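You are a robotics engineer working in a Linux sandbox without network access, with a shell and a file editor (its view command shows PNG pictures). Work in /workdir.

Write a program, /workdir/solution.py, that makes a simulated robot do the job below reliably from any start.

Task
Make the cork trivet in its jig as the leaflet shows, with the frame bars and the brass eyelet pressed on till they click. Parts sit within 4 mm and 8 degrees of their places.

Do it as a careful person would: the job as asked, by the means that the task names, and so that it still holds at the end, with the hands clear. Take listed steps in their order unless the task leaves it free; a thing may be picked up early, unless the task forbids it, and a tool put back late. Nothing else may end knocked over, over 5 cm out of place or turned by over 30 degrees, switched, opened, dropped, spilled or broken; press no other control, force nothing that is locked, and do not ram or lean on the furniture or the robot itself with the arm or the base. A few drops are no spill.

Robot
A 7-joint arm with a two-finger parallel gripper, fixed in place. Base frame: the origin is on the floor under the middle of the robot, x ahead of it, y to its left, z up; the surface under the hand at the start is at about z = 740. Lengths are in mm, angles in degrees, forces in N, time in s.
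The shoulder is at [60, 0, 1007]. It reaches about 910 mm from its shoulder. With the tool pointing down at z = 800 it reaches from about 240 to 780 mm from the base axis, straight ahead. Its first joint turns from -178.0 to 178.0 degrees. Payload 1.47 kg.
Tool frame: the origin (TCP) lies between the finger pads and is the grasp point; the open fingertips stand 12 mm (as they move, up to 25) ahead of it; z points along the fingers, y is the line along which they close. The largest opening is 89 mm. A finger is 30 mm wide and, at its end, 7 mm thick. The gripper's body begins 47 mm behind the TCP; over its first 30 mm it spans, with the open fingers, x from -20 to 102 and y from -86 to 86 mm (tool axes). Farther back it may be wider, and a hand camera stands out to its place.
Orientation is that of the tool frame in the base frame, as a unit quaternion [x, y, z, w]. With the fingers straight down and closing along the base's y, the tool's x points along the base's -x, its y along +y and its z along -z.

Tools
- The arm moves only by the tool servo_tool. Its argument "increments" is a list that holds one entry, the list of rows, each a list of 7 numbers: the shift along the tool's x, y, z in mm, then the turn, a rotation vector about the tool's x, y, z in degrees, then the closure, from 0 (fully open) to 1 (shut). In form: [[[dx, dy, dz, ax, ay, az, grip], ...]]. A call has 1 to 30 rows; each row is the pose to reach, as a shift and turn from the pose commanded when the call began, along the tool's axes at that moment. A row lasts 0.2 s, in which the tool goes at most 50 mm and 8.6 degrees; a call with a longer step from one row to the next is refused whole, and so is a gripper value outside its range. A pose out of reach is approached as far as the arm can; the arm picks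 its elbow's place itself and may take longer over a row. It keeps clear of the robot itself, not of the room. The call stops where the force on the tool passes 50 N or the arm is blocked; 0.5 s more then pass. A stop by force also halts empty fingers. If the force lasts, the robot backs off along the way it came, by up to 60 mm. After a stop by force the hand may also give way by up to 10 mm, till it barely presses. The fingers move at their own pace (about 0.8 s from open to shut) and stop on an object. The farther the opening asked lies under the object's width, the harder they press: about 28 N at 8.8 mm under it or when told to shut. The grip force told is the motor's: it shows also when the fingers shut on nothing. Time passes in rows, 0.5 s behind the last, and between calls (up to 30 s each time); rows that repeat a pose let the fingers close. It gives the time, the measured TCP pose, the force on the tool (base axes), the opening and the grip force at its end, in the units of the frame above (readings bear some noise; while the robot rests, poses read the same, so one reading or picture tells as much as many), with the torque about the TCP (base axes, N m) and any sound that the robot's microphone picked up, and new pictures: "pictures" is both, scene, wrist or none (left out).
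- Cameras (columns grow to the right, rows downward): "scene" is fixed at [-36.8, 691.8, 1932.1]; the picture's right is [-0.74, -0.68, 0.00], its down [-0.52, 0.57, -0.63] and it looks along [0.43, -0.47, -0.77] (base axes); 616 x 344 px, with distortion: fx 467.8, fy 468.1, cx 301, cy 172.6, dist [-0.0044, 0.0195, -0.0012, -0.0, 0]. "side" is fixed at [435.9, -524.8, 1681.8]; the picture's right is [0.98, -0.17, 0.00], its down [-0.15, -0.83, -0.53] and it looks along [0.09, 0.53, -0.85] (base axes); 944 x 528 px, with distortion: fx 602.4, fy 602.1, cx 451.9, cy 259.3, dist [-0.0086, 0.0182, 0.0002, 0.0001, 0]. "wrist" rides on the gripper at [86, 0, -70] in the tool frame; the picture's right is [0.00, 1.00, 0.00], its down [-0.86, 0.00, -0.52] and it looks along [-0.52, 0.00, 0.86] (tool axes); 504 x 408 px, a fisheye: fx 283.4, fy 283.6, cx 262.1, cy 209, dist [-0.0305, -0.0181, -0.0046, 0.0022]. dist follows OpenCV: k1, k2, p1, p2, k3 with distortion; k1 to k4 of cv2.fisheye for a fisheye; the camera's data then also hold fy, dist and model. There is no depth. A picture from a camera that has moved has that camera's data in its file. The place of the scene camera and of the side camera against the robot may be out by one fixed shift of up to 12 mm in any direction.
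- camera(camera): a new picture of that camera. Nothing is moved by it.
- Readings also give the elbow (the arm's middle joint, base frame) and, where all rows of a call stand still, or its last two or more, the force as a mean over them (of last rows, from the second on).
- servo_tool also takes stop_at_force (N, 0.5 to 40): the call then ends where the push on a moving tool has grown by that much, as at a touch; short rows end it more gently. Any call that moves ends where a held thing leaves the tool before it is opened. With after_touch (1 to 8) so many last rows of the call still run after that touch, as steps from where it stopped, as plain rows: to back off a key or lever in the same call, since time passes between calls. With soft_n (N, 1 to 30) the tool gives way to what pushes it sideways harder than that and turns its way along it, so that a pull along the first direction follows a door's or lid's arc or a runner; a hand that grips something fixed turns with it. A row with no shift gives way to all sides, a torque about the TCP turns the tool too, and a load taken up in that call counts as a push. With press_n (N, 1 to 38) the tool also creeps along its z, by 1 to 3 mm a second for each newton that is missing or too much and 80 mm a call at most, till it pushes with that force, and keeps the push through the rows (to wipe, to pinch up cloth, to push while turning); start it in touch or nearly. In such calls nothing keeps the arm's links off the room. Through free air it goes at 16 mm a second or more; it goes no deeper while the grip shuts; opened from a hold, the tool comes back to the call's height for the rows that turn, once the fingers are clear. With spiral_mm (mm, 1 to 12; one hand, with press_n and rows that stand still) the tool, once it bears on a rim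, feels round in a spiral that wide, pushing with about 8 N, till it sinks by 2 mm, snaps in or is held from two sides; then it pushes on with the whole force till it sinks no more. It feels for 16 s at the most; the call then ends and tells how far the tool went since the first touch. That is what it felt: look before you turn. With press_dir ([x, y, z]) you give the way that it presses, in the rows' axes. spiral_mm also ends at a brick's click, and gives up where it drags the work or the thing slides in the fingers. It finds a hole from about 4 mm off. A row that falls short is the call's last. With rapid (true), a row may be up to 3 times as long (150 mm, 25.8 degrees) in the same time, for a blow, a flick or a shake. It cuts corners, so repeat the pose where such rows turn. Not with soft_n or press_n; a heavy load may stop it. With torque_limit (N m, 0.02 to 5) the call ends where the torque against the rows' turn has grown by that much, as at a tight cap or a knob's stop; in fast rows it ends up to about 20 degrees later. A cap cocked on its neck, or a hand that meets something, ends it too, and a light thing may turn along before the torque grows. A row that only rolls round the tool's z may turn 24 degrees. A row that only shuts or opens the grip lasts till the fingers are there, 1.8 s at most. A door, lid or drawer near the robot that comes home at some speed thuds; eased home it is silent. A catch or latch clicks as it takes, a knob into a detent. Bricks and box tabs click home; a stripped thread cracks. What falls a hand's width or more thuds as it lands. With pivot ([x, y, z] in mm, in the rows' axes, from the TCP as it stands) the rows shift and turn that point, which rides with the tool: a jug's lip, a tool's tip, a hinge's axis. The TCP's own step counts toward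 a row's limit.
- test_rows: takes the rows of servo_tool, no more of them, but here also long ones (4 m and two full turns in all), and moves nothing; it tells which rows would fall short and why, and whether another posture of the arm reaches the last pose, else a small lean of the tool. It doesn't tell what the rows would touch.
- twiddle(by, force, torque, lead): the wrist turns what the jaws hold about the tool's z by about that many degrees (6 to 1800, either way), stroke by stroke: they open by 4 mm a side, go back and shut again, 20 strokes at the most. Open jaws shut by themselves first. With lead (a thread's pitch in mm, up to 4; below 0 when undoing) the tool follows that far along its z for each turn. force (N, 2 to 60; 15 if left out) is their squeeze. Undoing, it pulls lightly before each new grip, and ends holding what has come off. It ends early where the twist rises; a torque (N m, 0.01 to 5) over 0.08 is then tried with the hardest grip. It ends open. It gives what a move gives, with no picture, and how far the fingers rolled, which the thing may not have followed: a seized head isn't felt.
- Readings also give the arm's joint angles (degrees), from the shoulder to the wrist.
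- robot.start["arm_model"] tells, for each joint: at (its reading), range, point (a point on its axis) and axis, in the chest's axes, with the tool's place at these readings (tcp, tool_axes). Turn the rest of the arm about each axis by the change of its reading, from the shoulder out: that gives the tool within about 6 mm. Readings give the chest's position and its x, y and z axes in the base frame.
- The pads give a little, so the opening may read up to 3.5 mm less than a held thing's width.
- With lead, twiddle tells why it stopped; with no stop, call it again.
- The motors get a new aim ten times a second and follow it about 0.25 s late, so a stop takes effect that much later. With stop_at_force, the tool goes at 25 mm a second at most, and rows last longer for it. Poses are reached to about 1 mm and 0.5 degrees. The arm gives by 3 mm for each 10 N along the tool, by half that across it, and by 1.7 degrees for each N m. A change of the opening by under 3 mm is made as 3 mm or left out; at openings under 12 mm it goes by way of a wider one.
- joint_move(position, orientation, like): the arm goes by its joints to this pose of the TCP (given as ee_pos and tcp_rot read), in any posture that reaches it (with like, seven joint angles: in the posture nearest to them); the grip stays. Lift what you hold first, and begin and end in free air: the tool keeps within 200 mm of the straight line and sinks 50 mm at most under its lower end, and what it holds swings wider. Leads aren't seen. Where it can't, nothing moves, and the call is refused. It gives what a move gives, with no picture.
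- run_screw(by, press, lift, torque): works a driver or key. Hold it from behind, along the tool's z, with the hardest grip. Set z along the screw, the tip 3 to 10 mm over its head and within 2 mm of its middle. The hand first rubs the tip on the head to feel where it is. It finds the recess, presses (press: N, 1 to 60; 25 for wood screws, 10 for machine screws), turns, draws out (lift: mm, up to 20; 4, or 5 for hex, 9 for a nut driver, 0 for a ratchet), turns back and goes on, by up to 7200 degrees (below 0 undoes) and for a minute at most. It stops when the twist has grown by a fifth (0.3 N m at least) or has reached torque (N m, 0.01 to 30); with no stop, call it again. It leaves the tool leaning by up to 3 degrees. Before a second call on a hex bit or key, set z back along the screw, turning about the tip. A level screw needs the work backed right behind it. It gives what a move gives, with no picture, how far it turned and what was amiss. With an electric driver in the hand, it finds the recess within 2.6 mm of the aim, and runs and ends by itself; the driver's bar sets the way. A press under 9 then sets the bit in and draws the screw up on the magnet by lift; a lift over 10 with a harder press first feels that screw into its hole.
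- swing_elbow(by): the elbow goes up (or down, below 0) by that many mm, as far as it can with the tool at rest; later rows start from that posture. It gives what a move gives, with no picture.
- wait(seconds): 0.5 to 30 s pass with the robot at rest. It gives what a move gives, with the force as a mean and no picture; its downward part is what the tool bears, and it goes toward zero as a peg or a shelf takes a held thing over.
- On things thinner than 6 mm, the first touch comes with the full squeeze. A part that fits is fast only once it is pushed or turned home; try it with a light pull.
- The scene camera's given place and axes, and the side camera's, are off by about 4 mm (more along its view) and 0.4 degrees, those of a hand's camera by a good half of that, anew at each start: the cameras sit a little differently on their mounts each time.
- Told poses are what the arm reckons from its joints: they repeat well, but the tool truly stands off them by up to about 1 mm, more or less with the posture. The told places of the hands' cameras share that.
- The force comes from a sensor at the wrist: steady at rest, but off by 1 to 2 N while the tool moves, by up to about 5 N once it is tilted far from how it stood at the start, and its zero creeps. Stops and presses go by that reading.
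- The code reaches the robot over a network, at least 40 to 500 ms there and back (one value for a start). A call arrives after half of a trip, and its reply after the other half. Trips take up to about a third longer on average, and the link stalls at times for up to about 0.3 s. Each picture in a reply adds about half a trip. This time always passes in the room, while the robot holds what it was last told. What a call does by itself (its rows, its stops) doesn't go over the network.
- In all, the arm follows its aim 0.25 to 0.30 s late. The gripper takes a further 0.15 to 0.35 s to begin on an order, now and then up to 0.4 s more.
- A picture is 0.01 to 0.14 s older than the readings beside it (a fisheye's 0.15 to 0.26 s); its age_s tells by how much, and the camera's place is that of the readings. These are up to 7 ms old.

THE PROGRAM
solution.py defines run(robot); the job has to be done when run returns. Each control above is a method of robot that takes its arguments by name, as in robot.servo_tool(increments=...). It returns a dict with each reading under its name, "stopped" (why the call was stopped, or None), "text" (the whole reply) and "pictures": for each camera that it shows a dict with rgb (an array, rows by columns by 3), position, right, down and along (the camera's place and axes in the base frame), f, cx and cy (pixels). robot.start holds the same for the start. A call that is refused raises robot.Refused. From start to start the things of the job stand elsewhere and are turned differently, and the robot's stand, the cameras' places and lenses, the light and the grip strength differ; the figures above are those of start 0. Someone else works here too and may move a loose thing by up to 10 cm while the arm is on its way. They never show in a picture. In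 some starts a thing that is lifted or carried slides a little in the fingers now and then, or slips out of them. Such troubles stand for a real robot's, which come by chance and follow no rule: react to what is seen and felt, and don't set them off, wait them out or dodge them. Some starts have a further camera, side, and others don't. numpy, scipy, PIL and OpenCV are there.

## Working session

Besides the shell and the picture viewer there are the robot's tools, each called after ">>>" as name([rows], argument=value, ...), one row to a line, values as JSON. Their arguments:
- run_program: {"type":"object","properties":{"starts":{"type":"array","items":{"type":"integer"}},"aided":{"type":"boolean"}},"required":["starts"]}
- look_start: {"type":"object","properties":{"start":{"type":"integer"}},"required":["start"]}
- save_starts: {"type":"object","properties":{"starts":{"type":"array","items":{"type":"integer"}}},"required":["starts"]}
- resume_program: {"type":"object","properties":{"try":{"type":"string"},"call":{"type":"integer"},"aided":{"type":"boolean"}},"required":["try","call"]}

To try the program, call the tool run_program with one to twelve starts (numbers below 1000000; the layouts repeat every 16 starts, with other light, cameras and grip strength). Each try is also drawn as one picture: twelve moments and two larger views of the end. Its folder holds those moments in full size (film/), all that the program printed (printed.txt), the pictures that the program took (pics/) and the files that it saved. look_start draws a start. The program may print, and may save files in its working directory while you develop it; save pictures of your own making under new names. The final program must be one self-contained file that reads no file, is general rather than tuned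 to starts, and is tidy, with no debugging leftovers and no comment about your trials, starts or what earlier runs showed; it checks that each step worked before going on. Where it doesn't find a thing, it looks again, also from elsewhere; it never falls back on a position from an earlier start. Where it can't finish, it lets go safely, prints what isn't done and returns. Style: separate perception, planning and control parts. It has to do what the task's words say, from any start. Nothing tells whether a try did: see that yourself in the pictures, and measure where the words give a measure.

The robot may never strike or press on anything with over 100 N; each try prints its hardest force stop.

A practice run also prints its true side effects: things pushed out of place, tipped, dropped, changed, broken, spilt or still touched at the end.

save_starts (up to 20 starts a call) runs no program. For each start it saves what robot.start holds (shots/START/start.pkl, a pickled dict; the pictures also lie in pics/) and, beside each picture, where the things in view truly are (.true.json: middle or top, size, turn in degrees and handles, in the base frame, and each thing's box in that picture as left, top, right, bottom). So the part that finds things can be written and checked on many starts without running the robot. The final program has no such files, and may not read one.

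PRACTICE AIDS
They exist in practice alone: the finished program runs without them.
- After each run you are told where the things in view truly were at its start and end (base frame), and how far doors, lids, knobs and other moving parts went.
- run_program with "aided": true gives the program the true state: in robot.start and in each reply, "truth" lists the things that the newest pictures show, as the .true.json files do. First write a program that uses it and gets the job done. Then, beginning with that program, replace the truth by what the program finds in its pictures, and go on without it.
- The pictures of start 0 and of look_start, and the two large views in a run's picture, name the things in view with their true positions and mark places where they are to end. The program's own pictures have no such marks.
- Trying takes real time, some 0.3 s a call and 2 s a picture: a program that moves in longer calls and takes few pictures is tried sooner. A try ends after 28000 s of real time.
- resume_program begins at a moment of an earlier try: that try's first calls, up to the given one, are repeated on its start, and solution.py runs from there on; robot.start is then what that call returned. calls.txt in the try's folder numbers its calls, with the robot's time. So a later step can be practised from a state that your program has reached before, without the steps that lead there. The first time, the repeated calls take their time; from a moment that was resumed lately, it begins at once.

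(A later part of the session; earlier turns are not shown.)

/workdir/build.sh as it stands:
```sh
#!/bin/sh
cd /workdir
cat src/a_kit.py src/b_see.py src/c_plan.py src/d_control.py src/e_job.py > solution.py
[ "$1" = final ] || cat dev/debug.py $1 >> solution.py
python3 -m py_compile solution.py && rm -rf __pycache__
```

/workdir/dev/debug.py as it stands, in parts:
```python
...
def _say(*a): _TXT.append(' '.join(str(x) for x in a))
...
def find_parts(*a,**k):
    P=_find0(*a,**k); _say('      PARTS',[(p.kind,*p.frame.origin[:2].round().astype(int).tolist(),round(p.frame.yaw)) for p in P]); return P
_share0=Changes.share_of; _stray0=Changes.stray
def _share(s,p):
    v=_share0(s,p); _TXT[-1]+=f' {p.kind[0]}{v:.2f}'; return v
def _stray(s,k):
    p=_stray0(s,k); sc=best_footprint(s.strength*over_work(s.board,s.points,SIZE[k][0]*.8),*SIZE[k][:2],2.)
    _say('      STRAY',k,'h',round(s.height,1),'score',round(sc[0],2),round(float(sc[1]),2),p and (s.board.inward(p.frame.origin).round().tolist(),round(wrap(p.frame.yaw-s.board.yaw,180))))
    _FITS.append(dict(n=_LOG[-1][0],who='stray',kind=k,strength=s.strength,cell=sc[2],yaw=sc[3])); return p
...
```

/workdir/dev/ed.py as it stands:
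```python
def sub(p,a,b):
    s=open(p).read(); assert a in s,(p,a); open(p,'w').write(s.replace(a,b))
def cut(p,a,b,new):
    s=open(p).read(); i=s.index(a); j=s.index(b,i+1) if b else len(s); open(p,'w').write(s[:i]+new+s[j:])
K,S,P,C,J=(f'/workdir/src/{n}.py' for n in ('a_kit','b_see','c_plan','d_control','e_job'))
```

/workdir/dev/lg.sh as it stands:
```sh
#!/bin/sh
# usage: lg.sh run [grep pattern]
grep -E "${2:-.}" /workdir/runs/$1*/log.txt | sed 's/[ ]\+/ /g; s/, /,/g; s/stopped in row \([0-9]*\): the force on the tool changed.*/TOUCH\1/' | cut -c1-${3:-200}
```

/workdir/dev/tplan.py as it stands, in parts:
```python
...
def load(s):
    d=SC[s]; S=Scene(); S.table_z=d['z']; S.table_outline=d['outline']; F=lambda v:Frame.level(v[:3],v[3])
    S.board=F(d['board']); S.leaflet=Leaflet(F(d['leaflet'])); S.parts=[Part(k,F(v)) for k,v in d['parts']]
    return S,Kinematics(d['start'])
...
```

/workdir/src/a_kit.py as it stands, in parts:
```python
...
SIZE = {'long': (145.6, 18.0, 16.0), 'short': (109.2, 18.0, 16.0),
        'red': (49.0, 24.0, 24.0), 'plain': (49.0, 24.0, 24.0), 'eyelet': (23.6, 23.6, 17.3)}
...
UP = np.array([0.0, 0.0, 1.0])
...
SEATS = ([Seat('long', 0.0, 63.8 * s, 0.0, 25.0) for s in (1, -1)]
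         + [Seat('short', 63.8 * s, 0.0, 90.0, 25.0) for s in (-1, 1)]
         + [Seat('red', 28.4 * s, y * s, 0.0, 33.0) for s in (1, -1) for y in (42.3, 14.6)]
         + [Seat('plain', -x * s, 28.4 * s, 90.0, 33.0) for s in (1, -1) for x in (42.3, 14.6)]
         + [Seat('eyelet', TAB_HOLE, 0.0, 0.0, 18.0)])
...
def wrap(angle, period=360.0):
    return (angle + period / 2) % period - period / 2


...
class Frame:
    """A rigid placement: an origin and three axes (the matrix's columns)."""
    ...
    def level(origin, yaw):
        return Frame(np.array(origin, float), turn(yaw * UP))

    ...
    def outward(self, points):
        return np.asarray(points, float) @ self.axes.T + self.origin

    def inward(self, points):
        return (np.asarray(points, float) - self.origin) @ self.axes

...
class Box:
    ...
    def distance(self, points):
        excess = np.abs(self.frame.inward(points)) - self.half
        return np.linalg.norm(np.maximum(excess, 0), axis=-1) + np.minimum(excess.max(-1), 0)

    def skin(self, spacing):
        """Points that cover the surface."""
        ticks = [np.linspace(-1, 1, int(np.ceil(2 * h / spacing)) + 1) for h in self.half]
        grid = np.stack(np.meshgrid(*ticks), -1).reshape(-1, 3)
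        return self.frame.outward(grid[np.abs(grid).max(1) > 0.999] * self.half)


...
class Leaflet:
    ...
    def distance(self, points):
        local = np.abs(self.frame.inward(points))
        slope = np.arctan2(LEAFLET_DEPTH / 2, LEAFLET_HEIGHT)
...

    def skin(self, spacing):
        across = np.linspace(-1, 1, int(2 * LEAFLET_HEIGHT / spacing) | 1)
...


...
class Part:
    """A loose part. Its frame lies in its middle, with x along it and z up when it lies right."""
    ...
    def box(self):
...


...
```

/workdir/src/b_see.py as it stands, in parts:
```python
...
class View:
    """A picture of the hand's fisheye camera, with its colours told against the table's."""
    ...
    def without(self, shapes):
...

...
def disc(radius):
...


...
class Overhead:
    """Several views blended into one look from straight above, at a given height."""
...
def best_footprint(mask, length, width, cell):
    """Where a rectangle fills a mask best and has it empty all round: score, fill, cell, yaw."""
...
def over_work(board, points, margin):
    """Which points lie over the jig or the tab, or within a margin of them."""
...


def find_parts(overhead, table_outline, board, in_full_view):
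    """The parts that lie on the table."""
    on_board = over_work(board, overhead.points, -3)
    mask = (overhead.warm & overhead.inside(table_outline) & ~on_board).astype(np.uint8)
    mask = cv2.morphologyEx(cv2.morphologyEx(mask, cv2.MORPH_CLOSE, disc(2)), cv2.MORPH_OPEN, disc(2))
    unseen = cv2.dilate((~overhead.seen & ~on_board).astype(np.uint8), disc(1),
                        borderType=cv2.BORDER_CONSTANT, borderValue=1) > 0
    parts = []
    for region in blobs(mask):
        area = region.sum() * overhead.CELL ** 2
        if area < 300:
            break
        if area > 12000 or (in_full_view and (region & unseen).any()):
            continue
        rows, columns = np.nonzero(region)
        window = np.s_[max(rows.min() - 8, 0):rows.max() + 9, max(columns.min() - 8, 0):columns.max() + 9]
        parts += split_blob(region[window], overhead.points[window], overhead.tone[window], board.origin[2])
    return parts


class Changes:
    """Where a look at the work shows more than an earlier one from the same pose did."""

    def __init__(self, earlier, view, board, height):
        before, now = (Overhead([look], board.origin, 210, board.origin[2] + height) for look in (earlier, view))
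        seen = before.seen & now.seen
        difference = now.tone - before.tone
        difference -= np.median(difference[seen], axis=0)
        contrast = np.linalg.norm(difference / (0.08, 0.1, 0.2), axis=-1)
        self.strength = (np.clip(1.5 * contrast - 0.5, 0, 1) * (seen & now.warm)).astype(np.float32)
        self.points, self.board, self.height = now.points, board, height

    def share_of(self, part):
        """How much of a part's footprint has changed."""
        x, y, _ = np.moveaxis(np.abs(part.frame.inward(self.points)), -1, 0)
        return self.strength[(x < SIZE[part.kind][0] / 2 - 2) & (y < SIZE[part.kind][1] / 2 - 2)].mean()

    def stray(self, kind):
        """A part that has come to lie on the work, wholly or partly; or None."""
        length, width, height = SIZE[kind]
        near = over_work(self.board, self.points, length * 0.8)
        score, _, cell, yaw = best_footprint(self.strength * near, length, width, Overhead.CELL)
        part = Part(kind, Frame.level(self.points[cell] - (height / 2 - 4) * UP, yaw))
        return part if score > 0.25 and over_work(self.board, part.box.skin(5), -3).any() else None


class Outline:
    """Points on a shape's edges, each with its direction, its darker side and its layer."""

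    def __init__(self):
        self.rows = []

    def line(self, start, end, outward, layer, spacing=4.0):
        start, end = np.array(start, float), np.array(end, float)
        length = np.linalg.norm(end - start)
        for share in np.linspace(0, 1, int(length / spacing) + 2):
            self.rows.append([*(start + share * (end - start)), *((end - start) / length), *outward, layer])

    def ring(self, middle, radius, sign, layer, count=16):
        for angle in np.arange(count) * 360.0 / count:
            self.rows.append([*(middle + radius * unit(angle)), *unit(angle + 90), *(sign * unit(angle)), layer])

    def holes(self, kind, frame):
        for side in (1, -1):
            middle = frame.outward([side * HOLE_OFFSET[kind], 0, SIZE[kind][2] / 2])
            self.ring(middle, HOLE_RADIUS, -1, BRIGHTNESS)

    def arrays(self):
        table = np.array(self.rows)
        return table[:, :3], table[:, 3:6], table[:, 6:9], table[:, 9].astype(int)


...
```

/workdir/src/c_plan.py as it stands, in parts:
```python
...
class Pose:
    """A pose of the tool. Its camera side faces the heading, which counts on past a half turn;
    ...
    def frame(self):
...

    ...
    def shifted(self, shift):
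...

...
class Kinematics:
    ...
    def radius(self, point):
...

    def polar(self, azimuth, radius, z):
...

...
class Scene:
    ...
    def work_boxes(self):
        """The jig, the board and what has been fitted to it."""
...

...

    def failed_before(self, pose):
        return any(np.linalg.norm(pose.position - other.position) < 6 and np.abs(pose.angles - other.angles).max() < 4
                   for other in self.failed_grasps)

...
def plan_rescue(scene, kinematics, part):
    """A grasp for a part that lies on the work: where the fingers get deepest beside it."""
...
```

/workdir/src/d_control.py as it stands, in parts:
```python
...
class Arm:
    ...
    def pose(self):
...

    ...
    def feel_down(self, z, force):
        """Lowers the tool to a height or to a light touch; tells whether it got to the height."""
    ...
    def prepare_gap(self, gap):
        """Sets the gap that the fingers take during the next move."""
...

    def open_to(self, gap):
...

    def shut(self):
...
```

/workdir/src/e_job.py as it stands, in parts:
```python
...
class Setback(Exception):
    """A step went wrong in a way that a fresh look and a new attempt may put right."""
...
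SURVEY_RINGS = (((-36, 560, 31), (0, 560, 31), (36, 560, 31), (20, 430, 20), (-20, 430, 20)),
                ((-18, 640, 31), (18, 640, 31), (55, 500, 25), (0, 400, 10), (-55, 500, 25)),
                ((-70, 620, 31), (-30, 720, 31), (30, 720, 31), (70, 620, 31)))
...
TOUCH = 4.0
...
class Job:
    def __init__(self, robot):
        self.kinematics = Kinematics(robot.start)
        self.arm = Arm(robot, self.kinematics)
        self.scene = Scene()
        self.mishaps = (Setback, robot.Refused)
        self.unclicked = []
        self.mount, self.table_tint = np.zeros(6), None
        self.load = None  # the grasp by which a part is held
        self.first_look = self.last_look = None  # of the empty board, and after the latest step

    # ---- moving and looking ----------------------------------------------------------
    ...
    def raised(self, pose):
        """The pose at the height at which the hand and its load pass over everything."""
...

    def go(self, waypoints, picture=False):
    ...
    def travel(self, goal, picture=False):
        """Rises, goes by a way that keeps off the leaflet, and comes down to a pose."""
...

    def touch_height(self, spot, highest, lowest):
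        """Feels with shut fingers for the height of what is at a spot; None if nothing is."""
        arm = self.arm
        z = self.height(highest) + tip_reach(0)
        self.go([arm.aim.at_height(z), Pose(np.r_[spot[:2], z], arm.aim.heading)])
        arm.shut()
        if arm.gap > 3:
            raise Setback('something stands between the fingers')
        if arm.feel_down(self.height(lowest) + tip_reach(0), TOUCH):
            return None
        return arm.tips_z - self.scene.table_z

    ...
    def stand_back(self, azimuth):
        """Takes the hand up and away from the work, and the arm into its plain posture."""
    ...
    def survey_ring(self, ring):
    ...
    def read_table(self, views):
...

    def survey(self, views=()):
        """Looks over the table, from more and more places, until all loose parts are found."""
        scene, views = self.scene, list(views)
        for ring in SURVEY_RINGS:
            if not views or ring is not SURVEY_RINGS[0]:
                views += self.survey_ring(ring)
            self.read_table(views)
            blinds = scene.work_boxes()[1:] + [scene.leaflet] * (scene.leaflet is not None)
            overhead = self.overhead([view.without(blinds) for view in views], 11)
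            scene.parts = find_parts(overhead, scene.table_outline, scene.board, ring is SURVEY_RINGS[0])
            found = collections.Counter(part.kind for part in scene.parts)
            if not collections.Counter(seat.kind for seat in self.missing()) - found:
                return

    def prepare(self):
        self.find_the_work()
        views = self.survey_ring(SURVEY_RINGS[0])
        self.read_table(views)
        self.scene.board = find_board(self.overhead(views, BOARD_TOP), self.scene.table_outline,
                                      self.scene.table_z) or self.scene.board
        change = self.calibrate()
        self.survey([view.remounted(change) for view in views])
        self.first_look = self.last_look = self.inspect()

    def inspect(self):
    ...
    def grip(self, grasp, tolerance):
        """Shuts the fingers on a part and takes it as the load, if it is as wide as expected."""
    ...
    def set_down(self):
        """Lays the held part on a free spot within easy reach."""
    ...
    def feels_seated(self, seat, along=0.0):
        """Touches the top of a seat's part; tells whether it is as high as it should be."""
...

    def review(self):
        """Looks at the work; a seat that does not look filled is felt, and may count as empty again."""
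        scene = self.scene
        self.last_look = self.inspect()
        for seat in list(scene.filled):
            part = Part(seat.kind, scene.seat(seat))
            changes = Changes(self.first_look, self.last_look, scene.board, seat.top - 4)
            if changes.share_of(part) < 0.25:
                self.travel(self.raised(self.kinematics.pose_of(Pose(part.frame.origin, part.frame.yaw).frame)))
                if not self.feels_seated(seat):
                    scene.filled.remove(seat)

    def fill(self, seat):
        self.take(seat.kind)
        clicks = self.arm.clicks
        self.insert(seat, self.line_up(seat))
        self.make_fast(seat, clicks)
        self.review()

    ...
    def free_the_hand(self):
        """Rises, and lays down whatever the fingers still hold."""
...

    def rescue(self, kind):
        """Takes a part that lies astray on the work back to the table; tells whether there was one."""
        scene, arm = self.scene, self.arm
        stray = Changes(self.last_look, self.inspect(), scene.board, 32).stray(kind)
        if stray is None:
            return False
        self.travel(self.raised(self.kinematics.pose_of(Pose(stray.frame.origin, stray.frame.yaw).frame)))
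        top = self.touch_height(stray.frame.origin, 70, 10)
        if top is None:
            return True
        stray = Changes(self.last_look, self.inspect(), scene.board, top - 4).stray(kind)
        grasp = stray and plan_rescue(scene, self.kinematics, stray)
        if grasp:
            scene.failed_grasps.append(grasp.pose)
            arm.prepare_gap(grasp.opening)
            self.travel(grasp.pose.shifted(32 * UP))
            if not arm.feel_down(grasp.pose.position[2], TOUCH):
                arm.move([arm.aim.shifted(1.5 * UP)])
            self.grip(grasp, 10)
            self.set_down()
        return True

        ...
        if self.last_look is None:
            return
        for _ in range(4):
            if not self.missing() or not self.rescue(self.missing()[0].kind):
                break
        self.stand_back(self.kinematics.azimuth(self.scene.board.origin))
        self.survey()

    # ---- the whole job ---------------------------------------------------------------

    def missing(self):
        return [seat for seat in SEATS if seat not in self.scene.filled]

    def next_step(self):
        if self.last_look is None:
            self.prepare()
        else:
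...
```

>>> run_program(starts=[33,39,35,38])

```text
start 33: the program ran to its end; ended at 642 s after 247 calls; force stops 0; side effects: none; picture: runs/011_start33/film.png
truly, at the start (base frame, mm): red stained cork middle [493.0, -215.0, 752.0], turned -130.0 degrees; red stained cork middle [596.0, -436.0, 752.0], turned -109.0 degrees; red stained cork middle [661.0, -464.0, 752.0], turned -95.0 degrees; red stained cork middle [749.0, -300.0, 752.0], turned -111.0 degrees; plain cork middle [395.0, -343.0, 752.0], turned -108.0 degrees; plain cork middle [596.0, -357.0, 752.0], turned -59.0 degrees; plain cork middle [593.0, -280.0, 752.0], turned -106.0 degrees; plain cork middle [714.0, -481.0, 752.0], turned -111.0 degrees; long frame bar middle [423.0, -32.0, 748.0], turned -138.0 degrees; short frame bar middle [727.0, 240.0, 748.0], turned -42.0 degrees; long frame bar middle [680.0, 56.0, 748.0], turned -23.0 degrees; short frame bar middle [629.0, 279.0, 748.0], turned 142.0 degrees; brass eyelet middle [607.0, 192.0, 748.0], turned 164.0 degrees
truly, at the end (base frame, mm): red stained cork middle [696.0, -146.0, 761.0], turned -98.0 degrees; red stained cork middle [668.0, -144.0, 761.0], turned -98.0 degrees; red stained cork middle [648.0, -81.0, 761.0], turned -98.0 degrees; red stained cork middle [620.0, -78.0, 761.0], turned -98.0 degrees; plain cork middle [624.0, -151.0, 761.0], turned 171.0 degrees; plain cork middle [687.0, -102.0, 761.0], turned 172.0 degrees; plain cork middle [694.0, -75.0, 761.0], turned -8.0 degrees; plain cork middle [628.0, -123.0, 761.0], turned 172.0 degrees; long frame bar middle [595.0, -104.0, 757.0], turned 82.0 degrees; short frame bar middle [667.0, -49.0, 757.0], turned -98.0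 degrees; long frame bar middle [721.0, -122.0, 757.0], turned -98.0 degrees; short frame bar middle [649.0, -176.0, 757.0], turned 82.0 degrees; brass eyelet middle [643.0, -217.0, 750.0], turned 138.0 degrees; trivet board middle [654.0, -141.0, 751.0], turned -98.0 degrees
setback 172 a move was cut short (stopped in row 7: the held thing left the tool; the c
The trivet is made.

start 39: the program ran to its end; ended at 583 s after 207 calls; force stops 0; side effects: none; picture: runs/011_start39/film.png
truly, at the start (base frame, mm): red stained cork middle [459.0, -238.0, 752.0], turned -83.0 degrees; red stained cork middle [543.0, -357.0, 752.0], turned -91.0 degrees; red stained cork middle [621.0, -345.0, 752.0], turned -74.0 degrees; red stained cork middle [702.0, -274.0, 752.0], turned -100.0 degrees; plain cork middle [488.0, -327.0, 752.0], turned -94.0 degrees; plain cork middle [579.0, -254.0, 752.0], turned -72.0 degrees; plain cork middle [647.0, -232.0, 752.0], turned -84.0 degrees; plain cork middle [687.0, -357.0, 752.0], turned -93.0 degrees; long frame bar middle [449.0, 96.0, 748.0], turned 84.0 degrees; short frame bar middle [749.0, 191.0, 748.0], turned 81.0 degrees; long frame bar middle [792.0, 380.0, 748.0], turned -166.0 degrees; short frame bar middle [612.0, 95.0, 748.0], turned -87.0 degrees; brass eyelet middle [695.0, 142.0, 748.0], turned -64.0 degrees; trivet board middle [623.0, -53.0, 751.0], turned -96.0 degrees
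truly, at the end (base frame, mm): red stained cork middle [637.0, -54.0, 761.0], turned -96.0 degrees; red stained cork middle [614.0, 5.0, 761.0], turned -96.0 degrees; red stained cork middle [586.0, 7.0, 761.0], turned -96.0 degrees; red stained cork middle [665.0, -56.0, 761.0], turned 84.0 degrees; plain cork middle [593.0, -63.0, 761.0], turned 174.0 degrees; plain cork middle [656.0, -14.0, 761.0], turned -6.0 degrees; plain cork middle [659.0, 15.0, 761.0], turned -6.0 degrees; plain cork middle [595.0, -36.0, 761.0], turned 174.0 degrees; long frame bar middle [689.0, -31.0, 757.0], turned 84.0 degrees; short frame bar middle [619.0, -88.0, 757.0], turned 84.0 degrees; long frame bar middle [562.0, -18.0, 757.0], turned -96.0 degrees; short frame bar middle [632.0, 39.0, 757.0], turned -96.0 degrees; brass eyelet middle [615.0, -129.0, 750.0], turned -97.0 degrees; trivet board middle [623.0, -53.0, 751.0], turned -96.0 degrees
The trivet is made.

start 35: the program ran to its end; ended at 612 s after 239 calls; force stops 0; side effects: none; picture: runs/011_start35/film.png
truly, at the start (base frame, mm): red stained cork middle [485.0, -29.0, 752.0], turned -57.0 degrees; red stained cork middle [651.0, -208.0, 752.0], turned -62.0 degrees; red stained cork middle [716.0, -193.0, 752.0], turned -89.0 degrees; red stained cork middle [808.0, -44.0, 752.0], turned -112.0 degrees; plain cork middle [550.0, -248.0, 752.0], turned -56.0 degrees; plain cork middle [636.0, -123.0, 752.0], turned -102.0 degrees; plain cork middle [700.0, -86.0, 752.0], turned -73.0 degrees; plain cork middle [887.0, -51.0, 752.0], turned -80.0 degrees; long frame bar middle [410.0, 131.0, 748.0], turned -45.0 degrees; short frame bar middle [576.0, 456.0, 748.0], turned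 105.0 degrees; long frame bar middle [657.0, 277.0, 748.0], turned -129.0 degrees; short frame bar middle [771.0, 173.0, 748.0], turned -162.0 degrees; brass eyelet middle [553.0, 220.0, 748.0], turned 125.0 degrees
truly, at the end (base frame, mm): red stained cork middle [696.0, 88.0, 761.0], turned -86.0 degrees; red stained cork middle [607.0, 140.0, 761.0], turned -85.0 degrees; red stained cork middle [668.0, 85.0, 761.0], turned -86.0 degrees; red stained cork middle [635.0, 140.0, 761.0], turned -87.0 degrees; plain cork middle [624.0, 69.0, 761.0], turned 4.0 degrees; plain cork middle [677.0, 130.0, 761.0], turned 4.0 degrees; plain cork middle [676.0, 158.0, 761.0], turned 4.0 degrees; plain cork middle [625.0, 97.0, 761.0], turned 4.0 degrees; long frame bar middle [587.0, 109.0, 757.0], turned 94.0 degrees; short frame bar middle [647.0, 177.0, 757.0], turned 94.0 degrees; long frame bar middle [715.0, 118.0, 757.0], turned -86.0 degrees; short frame bar middle [655.0, 49.0, 757.0], turned -86.0 degrees; brass eyelet middle [658.0, 9.0, 750.0], turned 87.0 degrees; trivet board middle [653.0, 85.0, 751.0], turned -86.0 degrees
setback 166 the plain cork is not where it was seen
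The trivet is made.

start 38: the program ran to its end; ended at 667 s after 276 calls; force stops 0; side effects: none; picture: runs/011_start38/film.png
truly, at the start (base frame, mm): red stained cork middle [535.0, -25.0, 752.0], turned -58.0 degrees; red stained cork middle [688.0, -171.0, 752.0], turned -54.0 degrees; red stained cork middle [759.0, -145.0, 752.0], turned -99.0 degrees; red stained cork middle [802.0, 32.0, 752.0], turned -79.0 degrees; plain cork middle [592.0, -156.0, 752.0], turned -53.0 degrees; plain cork middle [596.0, -42.0, 752.0], turned -83.0 degrees; plain cork middle [724.0, -46.0, 752.0], turned -66.0 degrees; plain cork middle [854.0, -103.0, 752.0], turned -74.0 degrees; long frame bar middle [523.0, 296.0, 748.0], turned 83.0 degrees; short frame bar middle [382.0, 457.0, 748.0], turned -21.0 degrees; long frame bar middle [766.0, 156.0, 748.0], turned -79.0 degrees; short frame bar middle [688.0, 401.0, 748.0], turned 24.0 degrees; brass eyelet middle [654.0, 334.0, 748.0], turned 101.0 degrees; trivet board middle [659.0, 125.0, 751.0], turned -77.0 degrees
truly, at the end (base frame, mm): red stained cork middle [699.0, 133.0, 761.0], turned -77.0 degrees; red stained cork middle [505.0, 139.0, 752.0], turned -72.0 degrees; red stained cork middle [673.0, 127.0, 761.0], turned -77.0 degrees; red stained cork middle [532.0, 148.0, 752.0], turned -73.0 degrees; plain cork middle [633.0, 104.0, 761.0], turned -166.0 degrees; plain cork middle [671.0, 200.0, 761.0], turned 13.0 degrees; plain cork middle [677.0, 173.0, 761.0], turned 13.0 degrees; plain cork middle [628.0, 131.0, 761.0], turned -166.0 degrees; long frame bar middle [714.0, 166.0, 757.0], turned 103.0 degrees; short frame bar middle [637.0, 214.0, 757.0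], turned -76.0 degrees; long frame bar middle [590.0, 137.0, 757.0], turned -77.0 degrees; short frame bar middle [667.0, 89.0, 757.0], turned -77.0 degrees; brass eyelet middle [676.0, 49.0, 750.0], turned 85.0 degrees; trivet board middle [658.0, 124.0, 751.0], turned -77.0 degrees
setback 175 the plain cork is not where it was seen
setback 187 the plain cork is not between the fingers
The trivet is made.
```

```bash
cd /workdir && sh dev/lg.sh 011_start38 'STRAY|SETBACK|PARTS|rescue|inspect' 250 | cut -c1-260 | sed 's/F \[[^]]*\]//; s/J \[[^]]*\]//' | tail -42
```

```text
129 t 300.7 travel<look_from<inspect [589.3,134.4,891.4] [14.2,14.9,0.1]  g 88.8  PIC l1.00 l1.00 s1.00 s1.00 r1.00 r1.00
141 t 331.4 travel<look_from<inspect [591.0,134.7,891.1] [14.1,14.8,0.4]  g 88.8  PIC l1.00 l1.00 s1.00 s1.00 r1.00 r1.00 r1.00
161 t 378.5 travel<look_from<inspect [590.6,135.5,891.0] [14.3,14.9,-0.0]  g 88.8  PIC l1.00 l1.00 s1.00 s1.00 r1.00 r1.00 r1.00 r1.00
173 t 409.7 travel<look_from<inspect [592.2,135.2,891.5] [14.2,14.9,0.3]  g 88.8  PIC l1.00 l1.00 s1.00 s1.00 r1.00 r1.00 r1.00 r1.00 p1.00
 !!! SETBACK the plain cork is not where it was seen
177 t 419.0 travel<look_from<inspect [591.7,135.5,891.6] [14.6,14.7,-0.0]  g 88.8  PIC 
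 STRAY plain h 32 score 0.25 0.33 ([-16.0,-8.0,24.0],-55)
178 t 422.0 travel<rescue<recover [642.2,165.7,819.9] [47.9,-0.1,0.2]  g 88.8  
179 t 423.2 touch_height<rescue<recover [642.3,165.4,835.8] [47.9,-0.1,0.2]  g 88.8  
180 t 425.3 shut<touch_height<rescue [642.6,165.4,835.7] [47.9,-0.1,0.2]  g 0.0  
181 t 427.9 feel_down<touch_height<rescue [643.2,165.4,798.6] [47.9,-0.1,0.2]  g 0.0  TOUCH10
182 t 430.8 travel<look_from<inspect [591.8,135.5,891.7] [14.6,14.8,-0.2]  g 88.8  PIC 
 STRAY plain h 28.6 score 0.28 0.4 ([-44.0,-14.0,21.0],81)
183 t 435.0 travel<rescue<recover [630.8,191.3,817.9] [93.7,0.0,0.2]  g 62.8  
184 t 438.2 feel_down<rescue<recover [631.0,191.6,794.2] [94.2,-0.0,-0.3]  g 63.1  TOUCH13
185 t 439.1 rescue<recover<assemble [630.8,191.4,795.1] [94.2,-0.0,-0.2]  g 62.8  
186 t 441.1 shut<grip<rescue [631.4,192.2,798.3] [94.3,0.3,-0.0]  g 0.0  
187 t 443.4 open_to<grip<rescue [631.1,192.7,798.5] [94.2,0.2,0.1]  g 63.6  
 !!! SETBACK the plain cork is not between the fingers
189 t 448.6 travel<look_from<inspect [591.8,136.2,892.0] [14.5,15.1,-0.3]  g 88.8  PIC 
 STRAY plain h 32 score 0.32 0.44 ([-26.0,-31.0,24.0],5)
190 t 453.1 travel<rescue<recover [618.9,170.0,819.9] [107.9,0.3,0.2]  g 88.8  
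191 t 454.4 touch_height<rescue<recover [618.3,169.5,836.0] [108.0,-0.2,0.0]  g 88.8  
192 t 456.5 shut<touch_height<rescue [618.2,169.5,835.9] [107.8,-0.3,-0.0]  g 0.0  
193 t 459.3 feel_down<touch_height<rescue [619.0,169.4,796.4] [107.8,-0.3,-0.0]  g 0.0  TOUCH11
194 t 463.7 travel<look_from<inspect [591.3,136.2,891.8] [14.3,15.0,-0.1]  g 88.8  PIC 
 STRAY plain h 26.4 score 0.35 0.5 ([-28.0,-30.0,18.0],1)
195 t 466.5 travel<rescue<recover [618.8,172.0,816.1] [13.8,-0.1,0.1]  g 63.6  
196 t 470.0 feel_down<rescue<recover [618.9,171.5,787.1] [13.8,-0.1,0.1]  g 64.0  TOUCH13
197 t 470.8 rescue<recover<assemble [618.8,172.1,787.9] [13.8,-0.1,0.1]  g 63.6  
198 t 473.0 shut<grip<rescue [619.1,172.1,790.1] [13.9,0.2,0.1]  g 49.2  
199 t 475.5 travel<set_down<rescue [518.5,143.0,844.5] [17.5,-0.2,-0.1]  g 49.2  
200 t 479.1 feel_down<set_down<rescue [518.7,142.4,780.5] [17.4,-0.2,-0.1]  g 49.2  TOUCH12
201 t 480.8 open_to<set_down<rescue [518.8,142.5,780.5] [17.4,-0.2,-0.1]  g 63.1  
202 t 482.3 travel<set_down<rescue [519.2,142.6,827.5] [17.5,0.1,-0.1]  g 63.1  
203 t 484.3 travel<look_from<inspect [591.4,135.2,891.8] [14.3,14.8,0.0]  g 88.8  PIC 
 STRAY plain h 32 score 0.85 1.0 None
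 PARTS [('red',505,138,112),('red',533,148,112),('plain',857,-104,108),('plain',729,-124,116),('plain',593,-158,128),('eyelet',657,334,0)]
222 t 540.1 travel<look_from<inspect [591.2,135.1,891.7] [14.4,14.8,0.1]  g 88.8  PIC l1.00 l1.00 s1.00 s1.00 r1.00 r1.00 r0.99 r0.49 p1.00 p1.00
234 t 573.4 travel<look_from<inspect [590.5,135.5,891.7] [14.2,15.0,-0.1]  g 88.8  PIC l1.00 l1.00 s1.00 s1.00 r1.00 r1.00 r0.99 r0.51 p1.00 p1.00 p1.00
254 t 625.7 travel<look_from<inspect [590.4,135.6,891.8] [14.5,15.2,-0.2]  g 88.8  PIC l1.00 l1.00 s1.00 s1.00 r1.00 r1.00 r1.00 r0.59 p1.00 p1.00 p1.00 p1.00
273 t 661.2 travel<look_from<inspect [590.3,134.8,891.5] [14.4,14.8,-0.0]  g 88.3  PIC l1.00 l1.00 s1.00 s1.00 r1.00 r1.00 r1.00 r0.62 p1.00 p1.00 p1.00 p1.00 e1.00
```

View /workdir/runs/011_start38/film.png

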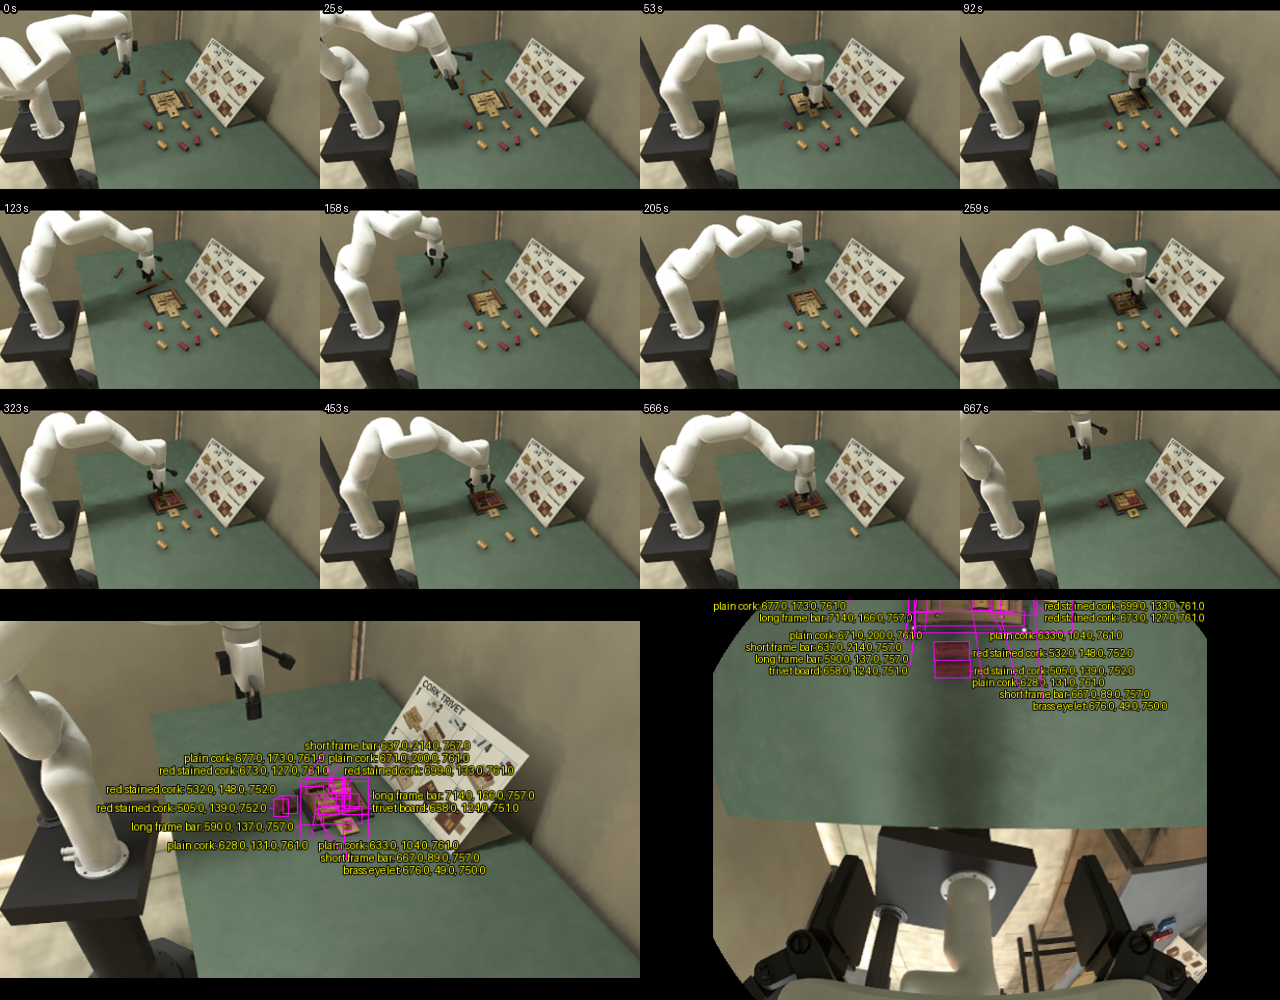

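```bash
cd /workdir && cat > dev/chg.py <<'EOF'
import pickle,sys
exec(''.join(open(f'/workdir/src/{n}.py').read() for n in ('a_kit','b_see','c_plan')))
def loadrun(run):
    import glob,re
    d=glob.glob(f'/workdir/runs/{run}*')[0]
    L,F,st=pickle.load(open(d+'/log.pkl','rb'))
    cal=[f for f in F if f['who']=='measure_board<calibrate'][-1]
    board=Frame(*cal['end'])
    ms=[eval(re.search(r'(\[[^\[]*\])\s*$',l).group(1)) for l in open(d+'/log.txt') if 'measure_board<calibrate' in l]
    mount=np.sum(ms,0); tint=[None]
    def view(n):
        r=L[n-1][2]; v=View(r['pictures']['wrist'],Frame(np.array(r['ee_pos']),Rotation.from_quat(r['tcp_rot']).as_matrix()),r['finger_gap'],mount,tint[0]); return v
    first=[x[0] for x in L if x[2].get('pictures')][0]; tint[0]=view(first).table_tint
    return L,F,board,view
EOF
cat > /tmp/d.py <<'EOF'
exec(open('/workdir/dev/chg.py').read())
L,F,board,view=loadrun('011_start38')
rows=[]
ims=[np.asarray(L[n-1][2]['pictures']['wrist']['rgb'])[:330,90:420,::-1] for n in (173,177,189)]
rows.append(np.hstack(ims))
a,b=[Overhead([view(n)],board.origin,165,board.origin[2]+30) for n in (173,177)]
d=b.tone-a.tone; print(np.median(d,(0,1)),d[50:115,50:115].std((0,1)))
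rows.append(np.hstack([cv2.resize(np.dstack([np.clip(128+d[::-1,::-1,k].T*600,0,255)]*3).astype(np.uint8),None,fx=2,fy=2,interpolation=0) for k in range(3)]))
cv2.imwrite('v.png',np.vstack(rows))
EOF
python3 /tmp/d.py
```

```text
[0. 0. 0.] [0.0181939  0.02164221 0.05951143]
```

View /workdir/v.png

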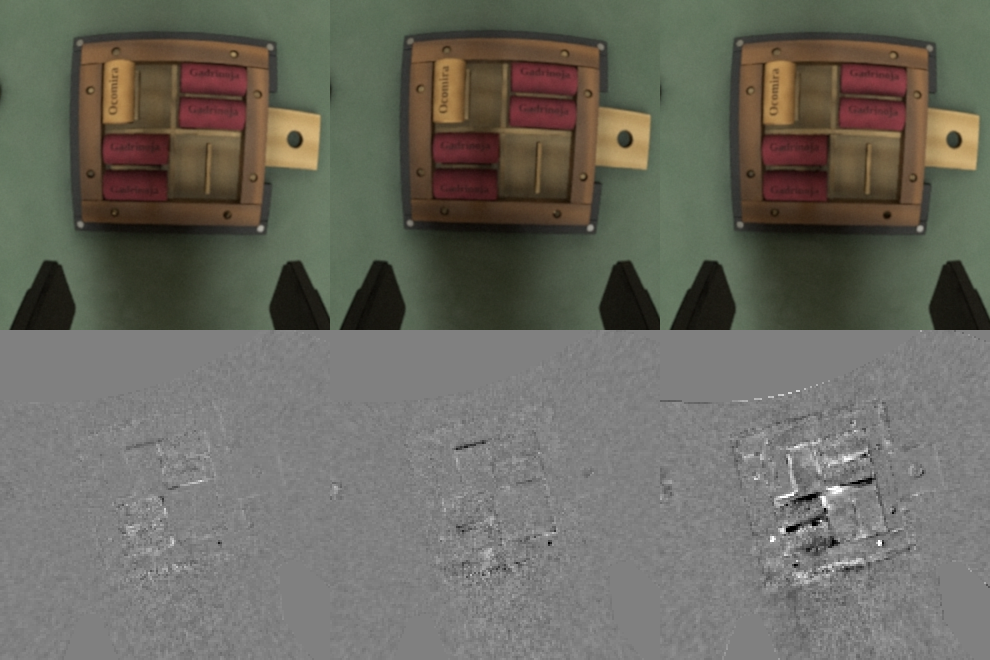

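```bash
cd /workdir && cat > /tmp/e.py <<'EOF'
exec(open('/workdir/dev/ed.py').read())
cut(S,"class Changes:","class Outline:",'''class Changes:
    """Where a look at the work differs from an earlier one that was taken from the same pose."""

    def __init__(self, earlier, view, board, height):
        before, now = (Overhead([look], board.origin, 210, board.origin[2] + height) for look in (earlier, view))
        seen = before.seen & now.seen
        difference = now.tone - before.tone
        difference -= np.median(difference[seen], axis=0)
        contrast = np.linalg.norm(difference / (0.1, 0.12, 0.25), axis=-1)
        strength = (np.clip(contrast - 0.5, 0, 1) * seen).astype(np.float32)
        self.strength = cv2.morphologyEx(cv2.morphologyEx(strength, cv2.MORPH_OPEN, disc(1)), cv2.MORPH_CLOSE, disc(2))
        self.points, self.warm, self.board = now.points, now.warm, board

    def share_of(self, part):
        """How much of a part's footprint has changed."""
        x, y, _ = np.moveaxis(np.abs(part.frame.inward(self.points)), -1, 0)
        return self.strength[(x < SIZE[part.kind][0] / 2 - 2) & (y < SIZE[part.kind][1] / 2 - 2)].mean()

    def stray(self, kind):
        """The likeliest place of a part that has come to lie on the work, wholly or partly; or None."""
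        length, width, height = SIZE[kind]
        near = self.warm & over_work(self.board, self.points, length)
        score, _, cell, yaw = best_footprint(self.strength * near, length, width, Overhead.CELL)
        part = Part(kind, Frame.level(self.points[cell] - (height / 2 - 4) * UP, yaw))
        return part if score > 0.25 and over_work(self.board, part.box.skin(5), 6).any() else None


''')
sub(S,'''board.origin[2])
    return parts
''','''board.origin[2])
    return [part for part in parts if not over_work(board, part.box.skin(5), -5).any()]
''')
sub(P,'''    def failed_before(self''','''    def takes_a_filled_seat(self, part):
        """Whether a part would have to reach into one that has been fitted."""
        core = Box(part.frame, part.box.half - 5).skin(4)
        return any(Part(seat.kind, self.seat(seat)).box.distance(core).min() < -3 for seat in self.filled)

    def failed_before(self''')
sub(J,"        self.first_look = self.last_look = None  # of the empty board, and after the latest step\n","        self.last_look = None  # the view of the work after the latest step that went well\n")
sub(J,"self.first_look = self.last_look = self.inspect()","self.last_look = self.inspect()")
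cut(J,"    def survey(self","    def prepare(",'''    def lacking(self):
        """The kinds of which fewer parts have been found than there are empty seats."""
        found = collections.Counter(part.kind for part in self.scene.parts)
        return list(collections.Counter(seat.kind for seat in self.missing()) - found)

    def survey(self, rings, views=()):
        """Looks over the table, from more and more places, until all loose parts are found."""
        scene, views = self.scene, list(views)
        for ring in rings:
            if not views or ring is not rings[0]:
                views += self.survey_ring(ring)
            self.read_table(views)
            blinds = scene.work_boxes()[1:] + [scene.leaflet] * (scene.leaflet is not None)
            overhead = self.overhead([view.without(blinds) for view in views], 11)
            scene.parts = find_parts(overhead, scene.table_outline, scene.board, ring is rings[0])
            if not self.lacking():
                return

''')
sub(J,"self.survey([view.remounted","self.survey(SURVEY_RINGS, [view.remounted")
cut(J,"    def review(self","    def fill(",'''    def review(self):
        """Looks at the work; an earlier seat that looks different is felt, and may count as empty again."""
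        scene, view = self.scene, self.inspect()
        changes = Changes(self.last_look, view, scene.board, 26)
        self.last_look = view
        for seat in scene.filled[:-1]:
            part = Part(seat.kind, scene.seat(seat))
            if changes.share_of(part) > 0.4:
                self.hover_over(part)
                if not self.feels_seated(seat):
                    scene.filled.remove(seat)

''')
sub(J,'''    def touch_height(self''','''    def hover_over(self, part):
        """Brings the hand over a part, with the fingers' width along it."""
        azimuth = self.kinematics.azimuth(part.frame.origin)
        self.travel(self.raised(Pose(part.frame.origin, azimuth + wrap(part.frame.yaw - azimuth, 180))))

    def touch_height(self''')
cut(J,"    def rescue(self","    # ---- the whole job",'''    def locate_stray(self, kind):
        """A part that lies astray on the work, found by sight and borne out by touch; or None."""
        scene = self.scene
        stray = Changes(self.last_look, self.inspect(), scene.board, 32).stray(kind)
        if stray is None:
            return None
        self.hover_over(stray)
        top = self.touch_height(stray.frame.origin, 70, 10)
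        if top is None:
            return None
        stray = Changes(self.last_look, self.inspect(), scene.board, top - 4).stray(kind)
        return None if stray is None or scene.takes_a_filled_seat(stray) else stray

    def rescue(self, kind):
        """Takes a part that lies astray on the work back to the table; tells whether there was one."""
        arm = self.arm
        stray = self.locate_stray(kind)
        grasp = stray and plan_rescue(self.scene, self.kinematics, stray)
        if grasp is None:
            return False
        self.scene.failed_grasps.append(grasp.pose)
        arm.prepare_gap(grasp.opening)
        self.travel(grasp.pose.shifted(32 * UP))
        if not arm.feel_down(grasp.pose.position[2], TOUCH):
            self.go([arm.aim.shifted(1.5 * UP)])
        self.grip(grasp, 10)
        self.set_down()
        return True

    def recover(self):
        """Empties the hand and finds all loose parts anew, on the table or on the work."""
        self.free_the_hand()
        if self.last_look is None:
            return
        self.stand_back(self.kinematics.azimuth(self.scene.board.origin))
        self.survey(SURVEY_RINGS[:1])
        if self.lacking():
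            any(self.rescue(kind) for kind in self.lacking())
            self.survey(SURVEY_RINGS)

''')
D='/workdir/dev/debug.py'
sub(D,"best_footprint(s.strength*over_work(s.board,s.points,SIZE[k][0]*.8)","best_footprint(s.strength*s.warm*over_work(s.board,s.points,SIZE[k][0])")
sub(D,"round(s.height,1)","round(s.points[0,0,2]-s.board.origin[2],1)")
sub(D,"v=_share0(s,p); _TXT[-1]+=f' {p.kind[0]}{v:.2f}'; return v","v=_share0(s,p); _TXT[-1]+=f' {p.kind[0]}{v:.2f}' if v>.1 else ''; return v")
sub(D,"(s.board.inward(p.frame.origin).round().tolist(),round(wrap(p.frame.yaw-s.board.yaw,180)))","(p.frame.origin.round().tolist(),round(p.frame.yaw),'on board',s.board.inward(p.frame.origin).round().tolist())")
EOF
python3 /tmp/e.py
cat > dev/expD.py <<'EOF'

# ---- experiment: let parts fall over the work
_line0=Job.line_up; _DONE=set()
def _line(self,seat):
    rng=np.random.default_rng(int(abs(self.arm.robot.start['ee_pos'][0]*100))+SEATS.index(seat)+_SEED)
    if seat not in _DONE and rng.random()<_P[seat.kind]:
        _DONE.add(seat)
        spot=self.scene.board.outward([rng.uniform(-90,110),rng.uniform(-70,70),0]); az=self.kinematics.azimuth(spot)
        if self.kinematics.radius(spot)>690: spot=self.kinematics.polar(az,690,spot[2])
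        self.travel(self.raised(Pose(spot,az+rng.uniform(-80,80))))
        self.arm.open_to(self.arm.gap+10); self.arm.shut()
        _say('      DROP',seat.kind,spot.round().tolist()); raise Setback('dropped '+seat.kind)
    return _line0(self,seat)
Job.line_up=_line
_SEED=0; _P={'long':.6,'short':.6,'red':.4,'plain':.6,'eyelet':1}
EOF
./build.sh dev/expD.py
```

```text
(no output)
```

>>> run_program(starts=[41,42,43], aided=true)

```text
start 41: the program ran to its end; ended at 93 s after 31 calls; force stops 0; side effects: none; picture: runs/012_start41/film.png
truly, at the start (base frame, mm): red stained cork middle [365.0, -284.0, 752.0], turned -170.0 degrees; red stained cork middle [290.0, -565.0, 752.0], turned -166.0 degrees; red stained cork middle [353.0, -461.0, 752.0], turned 177.0 degrees; red stained cork middle [451.0, -606.0, 752.0], turned -145.0 degrees; plain cork middle [294.0, -427.0, 752.0], turned -154.0 degrees; plain cork middle [416.0, -390.0, 752.0], turned -159.0 degrees; plain cork middle [380.0, -574.0, 752.0], turned -140.0 degrees; plain cork middle [312.0, -670.0, 752.0], turned 170.0 degrees; long frame bar middle [850.0, -80.0, 748.0], turned -120.0 degrees; short frame bar middle [665.0, -349.0, 748.0], turned -163.0 degrees; long frame bar middle [742.0, -229.0, 748.0], turned 6.0 degrees; short frame bar middle [462.0, -226.0, 748.0], turned 71.0 degrees; brass eyelet middle [728.0, -121.0, 748.0], turned 51.0 degrees
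truly, at the end (base frame, mm): red stained cork middle [365.0, -284.0, 752.0], turned -170.0 degrees; red stained cork middle [290.0, -565.0, 752.0], turned -166.0 degrees; red stained cork middle [353.0, -461.0, 752.0], turned 177.0 degrees; red stained cork middle [451.0, -606.0, 752.0], turned -145.0 degrees; plain cork middle [294.0, -427.0, 752.0], turned -154.0 degrees; plain cork middle [416.0, -390.0, 752.0], turned -159.0 degrees; plain cork middle [380.0, -574.0, 752.0], turned -140.0 degrees; plain cork middle [312.0, -670.0, 752.0], turned 170.0 degrees; long frame bar middle [850.0, -80.0, 748.0], turned -120.0 degrees; short frame bar middle [665.0, -349.0, 748.0], turned -163.0 degrees; long frame bar middle [706.0, -213.0, 748.0], turned -18.0 degrees; short frame bar middle [462.0, -226.0, 748.0], turned 71.0 degrees; brass eyelet middle [728.0, -121.0, 748.0], turned 51.0 degrees
Stopped: the seat of the long bar is out of reach.
Not fitted: long bar, long bar, short bar, short bar, red cork, red cork, red cork, red cork, plain cork, plain cork, plain cork, plain cork, eyelet.

start 42: the program ran to its end; ended at 2090 s after 647 calls; force stops 0; side effects: trivet beige cork3 on the floor; picture: runs/012_start42/film.png
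truly, at the start (base frame, mm): red stained cork middle [503.0, -189.0, 752.0], turned -119.0 degrees; red stained cork middle [564.0, -321.0, 752.0], turned -116.0 degrees; red stained cork middle [619.0, -331.0, 752.0], turned -97.0 degrees; red stained cork middle [739.0, -173.0, 752.0], turned -70.0 degrees; plain cork middle [504.0, -267.0, 752.0], turned -71.0 degrees; plain cork middle [577.0, -193.0, 752.0], turned -122.0 degrees; plain cork middle [678.0, -253.0, 752.0], turned -79.0 degrees; plain cork middle [670.0, -354.0, 752.0], turned -100.0 degrees; long frame bar middle [530.0, 190.0, 748.0], turned 88.0 degrees; short frame bar middle [728.0, 255.0, 748.0], turned -98.0 degrees; long frame bar middle [783.0, -30.0, 748.0], turned -113.0 degrees; short frame bar middle [560.0, 300.0, 748.0], turned 71.0 degrees; brass eyelet middle [746.0, 85.0, 748.0], turned -28.0 degrees
truly, at the end (base frame, mm): red stained cork middle [655.0, -40.0, 761.0], turned -97.0 degrees; red stained cork middle [608.0, 27.0, 761.0], turned -97.0 degrees; red stained cork middle [635.0, 22.0, 761.0], turned -97.0 degrees; red stained cork middle [684.0, -42.0, 761.0], turned 83.0 degrees; plain cork middle [612.0, -47.0, 761.0], turned 173.0 degrees; plain cork middle [680.0, 31.0, 761.0], turned -7.0 degrees; plain cork middle [676.0, 3.0, 761.0], turned -8.0 degrees; plain cork middle [-314.0, 197.0, 12.0], turned 30.0 degrees; long frame bar middle [582.0, 0.0, 757.0], turned 83.0 degrees; short frame bar middle [654.0, 56.0, 757.0], turned -97.0 degrees; long frame bar middle [709.0, -16.0, 757.0], turned -97.0 degrees; short frame bar middle [637.0, -72.0, 757.0], turned 83.0 degrees; brass eyelet middle [746.0, 85.0, 748.0], turned -28.0 degrees
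setback 40 dropped long
setback 58 the long bar is not between the fingers
setback 146 dropped red
setback 164 the red cork is not between the fingers
setback 258 dropped plain
setback 277 the plain cork is not between the fingers
setback 295 the plain cork is not between the fingers
setback 313 the plain cork is not between the fingers
setback 331 the plain cork is not between the fingers
setback 349 the plain cork is not between the fingers
setback 367 the plain cork is not between the fingers
setback 385 the plain cork is not between the fingers
setback 431 dropped plain
setback 453 the plain cork is not where it was seen
setback 476 dropped plain
setback 500 no plain cork lies where it can be taken
setback 524 no plain cork lies where it can be taken
setback 548 no plain cork lies where it can be taken
setback 572 no plain cork lies where it can be taken
setback 596 no plain cork lies where it can be taken
setback 620 no plain cork lies where it can be taken
setback 644 no plain cork lies where it can be taken
Stopped: no plain cork lies where it can be taken.
Not fitted: plain cork, eyelet.

start 43: the program ran to its end; ended at 1166 s after 389 calls; force stops 0; side effects: none; picture: runs/012_start43/film.png
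truly, at the start (base frame, mm): red stained cork middle [505.0, -210.0, 752.0], turned -126.0 degrees; red stained cork middle [562.0, -346.0, 752.0], turned -95.0 degrees; red stained cork middle [648.0, -333.0, 752.0], turned -109.0 degrees; red stained cork middle [751.0, -207.0, 752.0], turned -103.0 degrees; plain cork middle [414.0, -250.0, 752.0], turned -126.0 degrees; plain cork middle [581.0, -218.0, 752.0], turned -66.0 degrees; plain cork middle [679.0, -249.0, 752.0], turned -100.0 degrees; plain cork middle [721.0, -315.0, 752.0], turned -141.0 degrees; long frame bar middle [850.0, 315.0, 748.0], turned -163.0 degrees; short frame bar middle [630.0, 329.0, 748.0], turned -5.0 degrees; long frame bar middle [777.0, 146.0, 748.0], turned 90.0 degrees; short frame bar middle [557.0, -10.0, 748.0], turned 146.0 degrees; brass eyelet middle [682.0, 189.0, 748.0], turned 81.0 degrees
truly, at the end (base frame, mm): 
setback 58 dropped long
setback 151 dropped red
setback 222 dropped plain
setback 301 dropped eyelet
setback 311 the eyelet is not where it was seen
setback 326 the eyelet is not between the fingers
setback 336 a move was cut short (None)
setback 346 a move was cut short (None)
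setback 356 a move was cut short (None)
setback 366 a move was cut short (None)
setback 376 a move was cut short (None)
setback 386 a move was cut short (None)
Stopped: a move was cut short (None).
Not fitted: eyelet.
```

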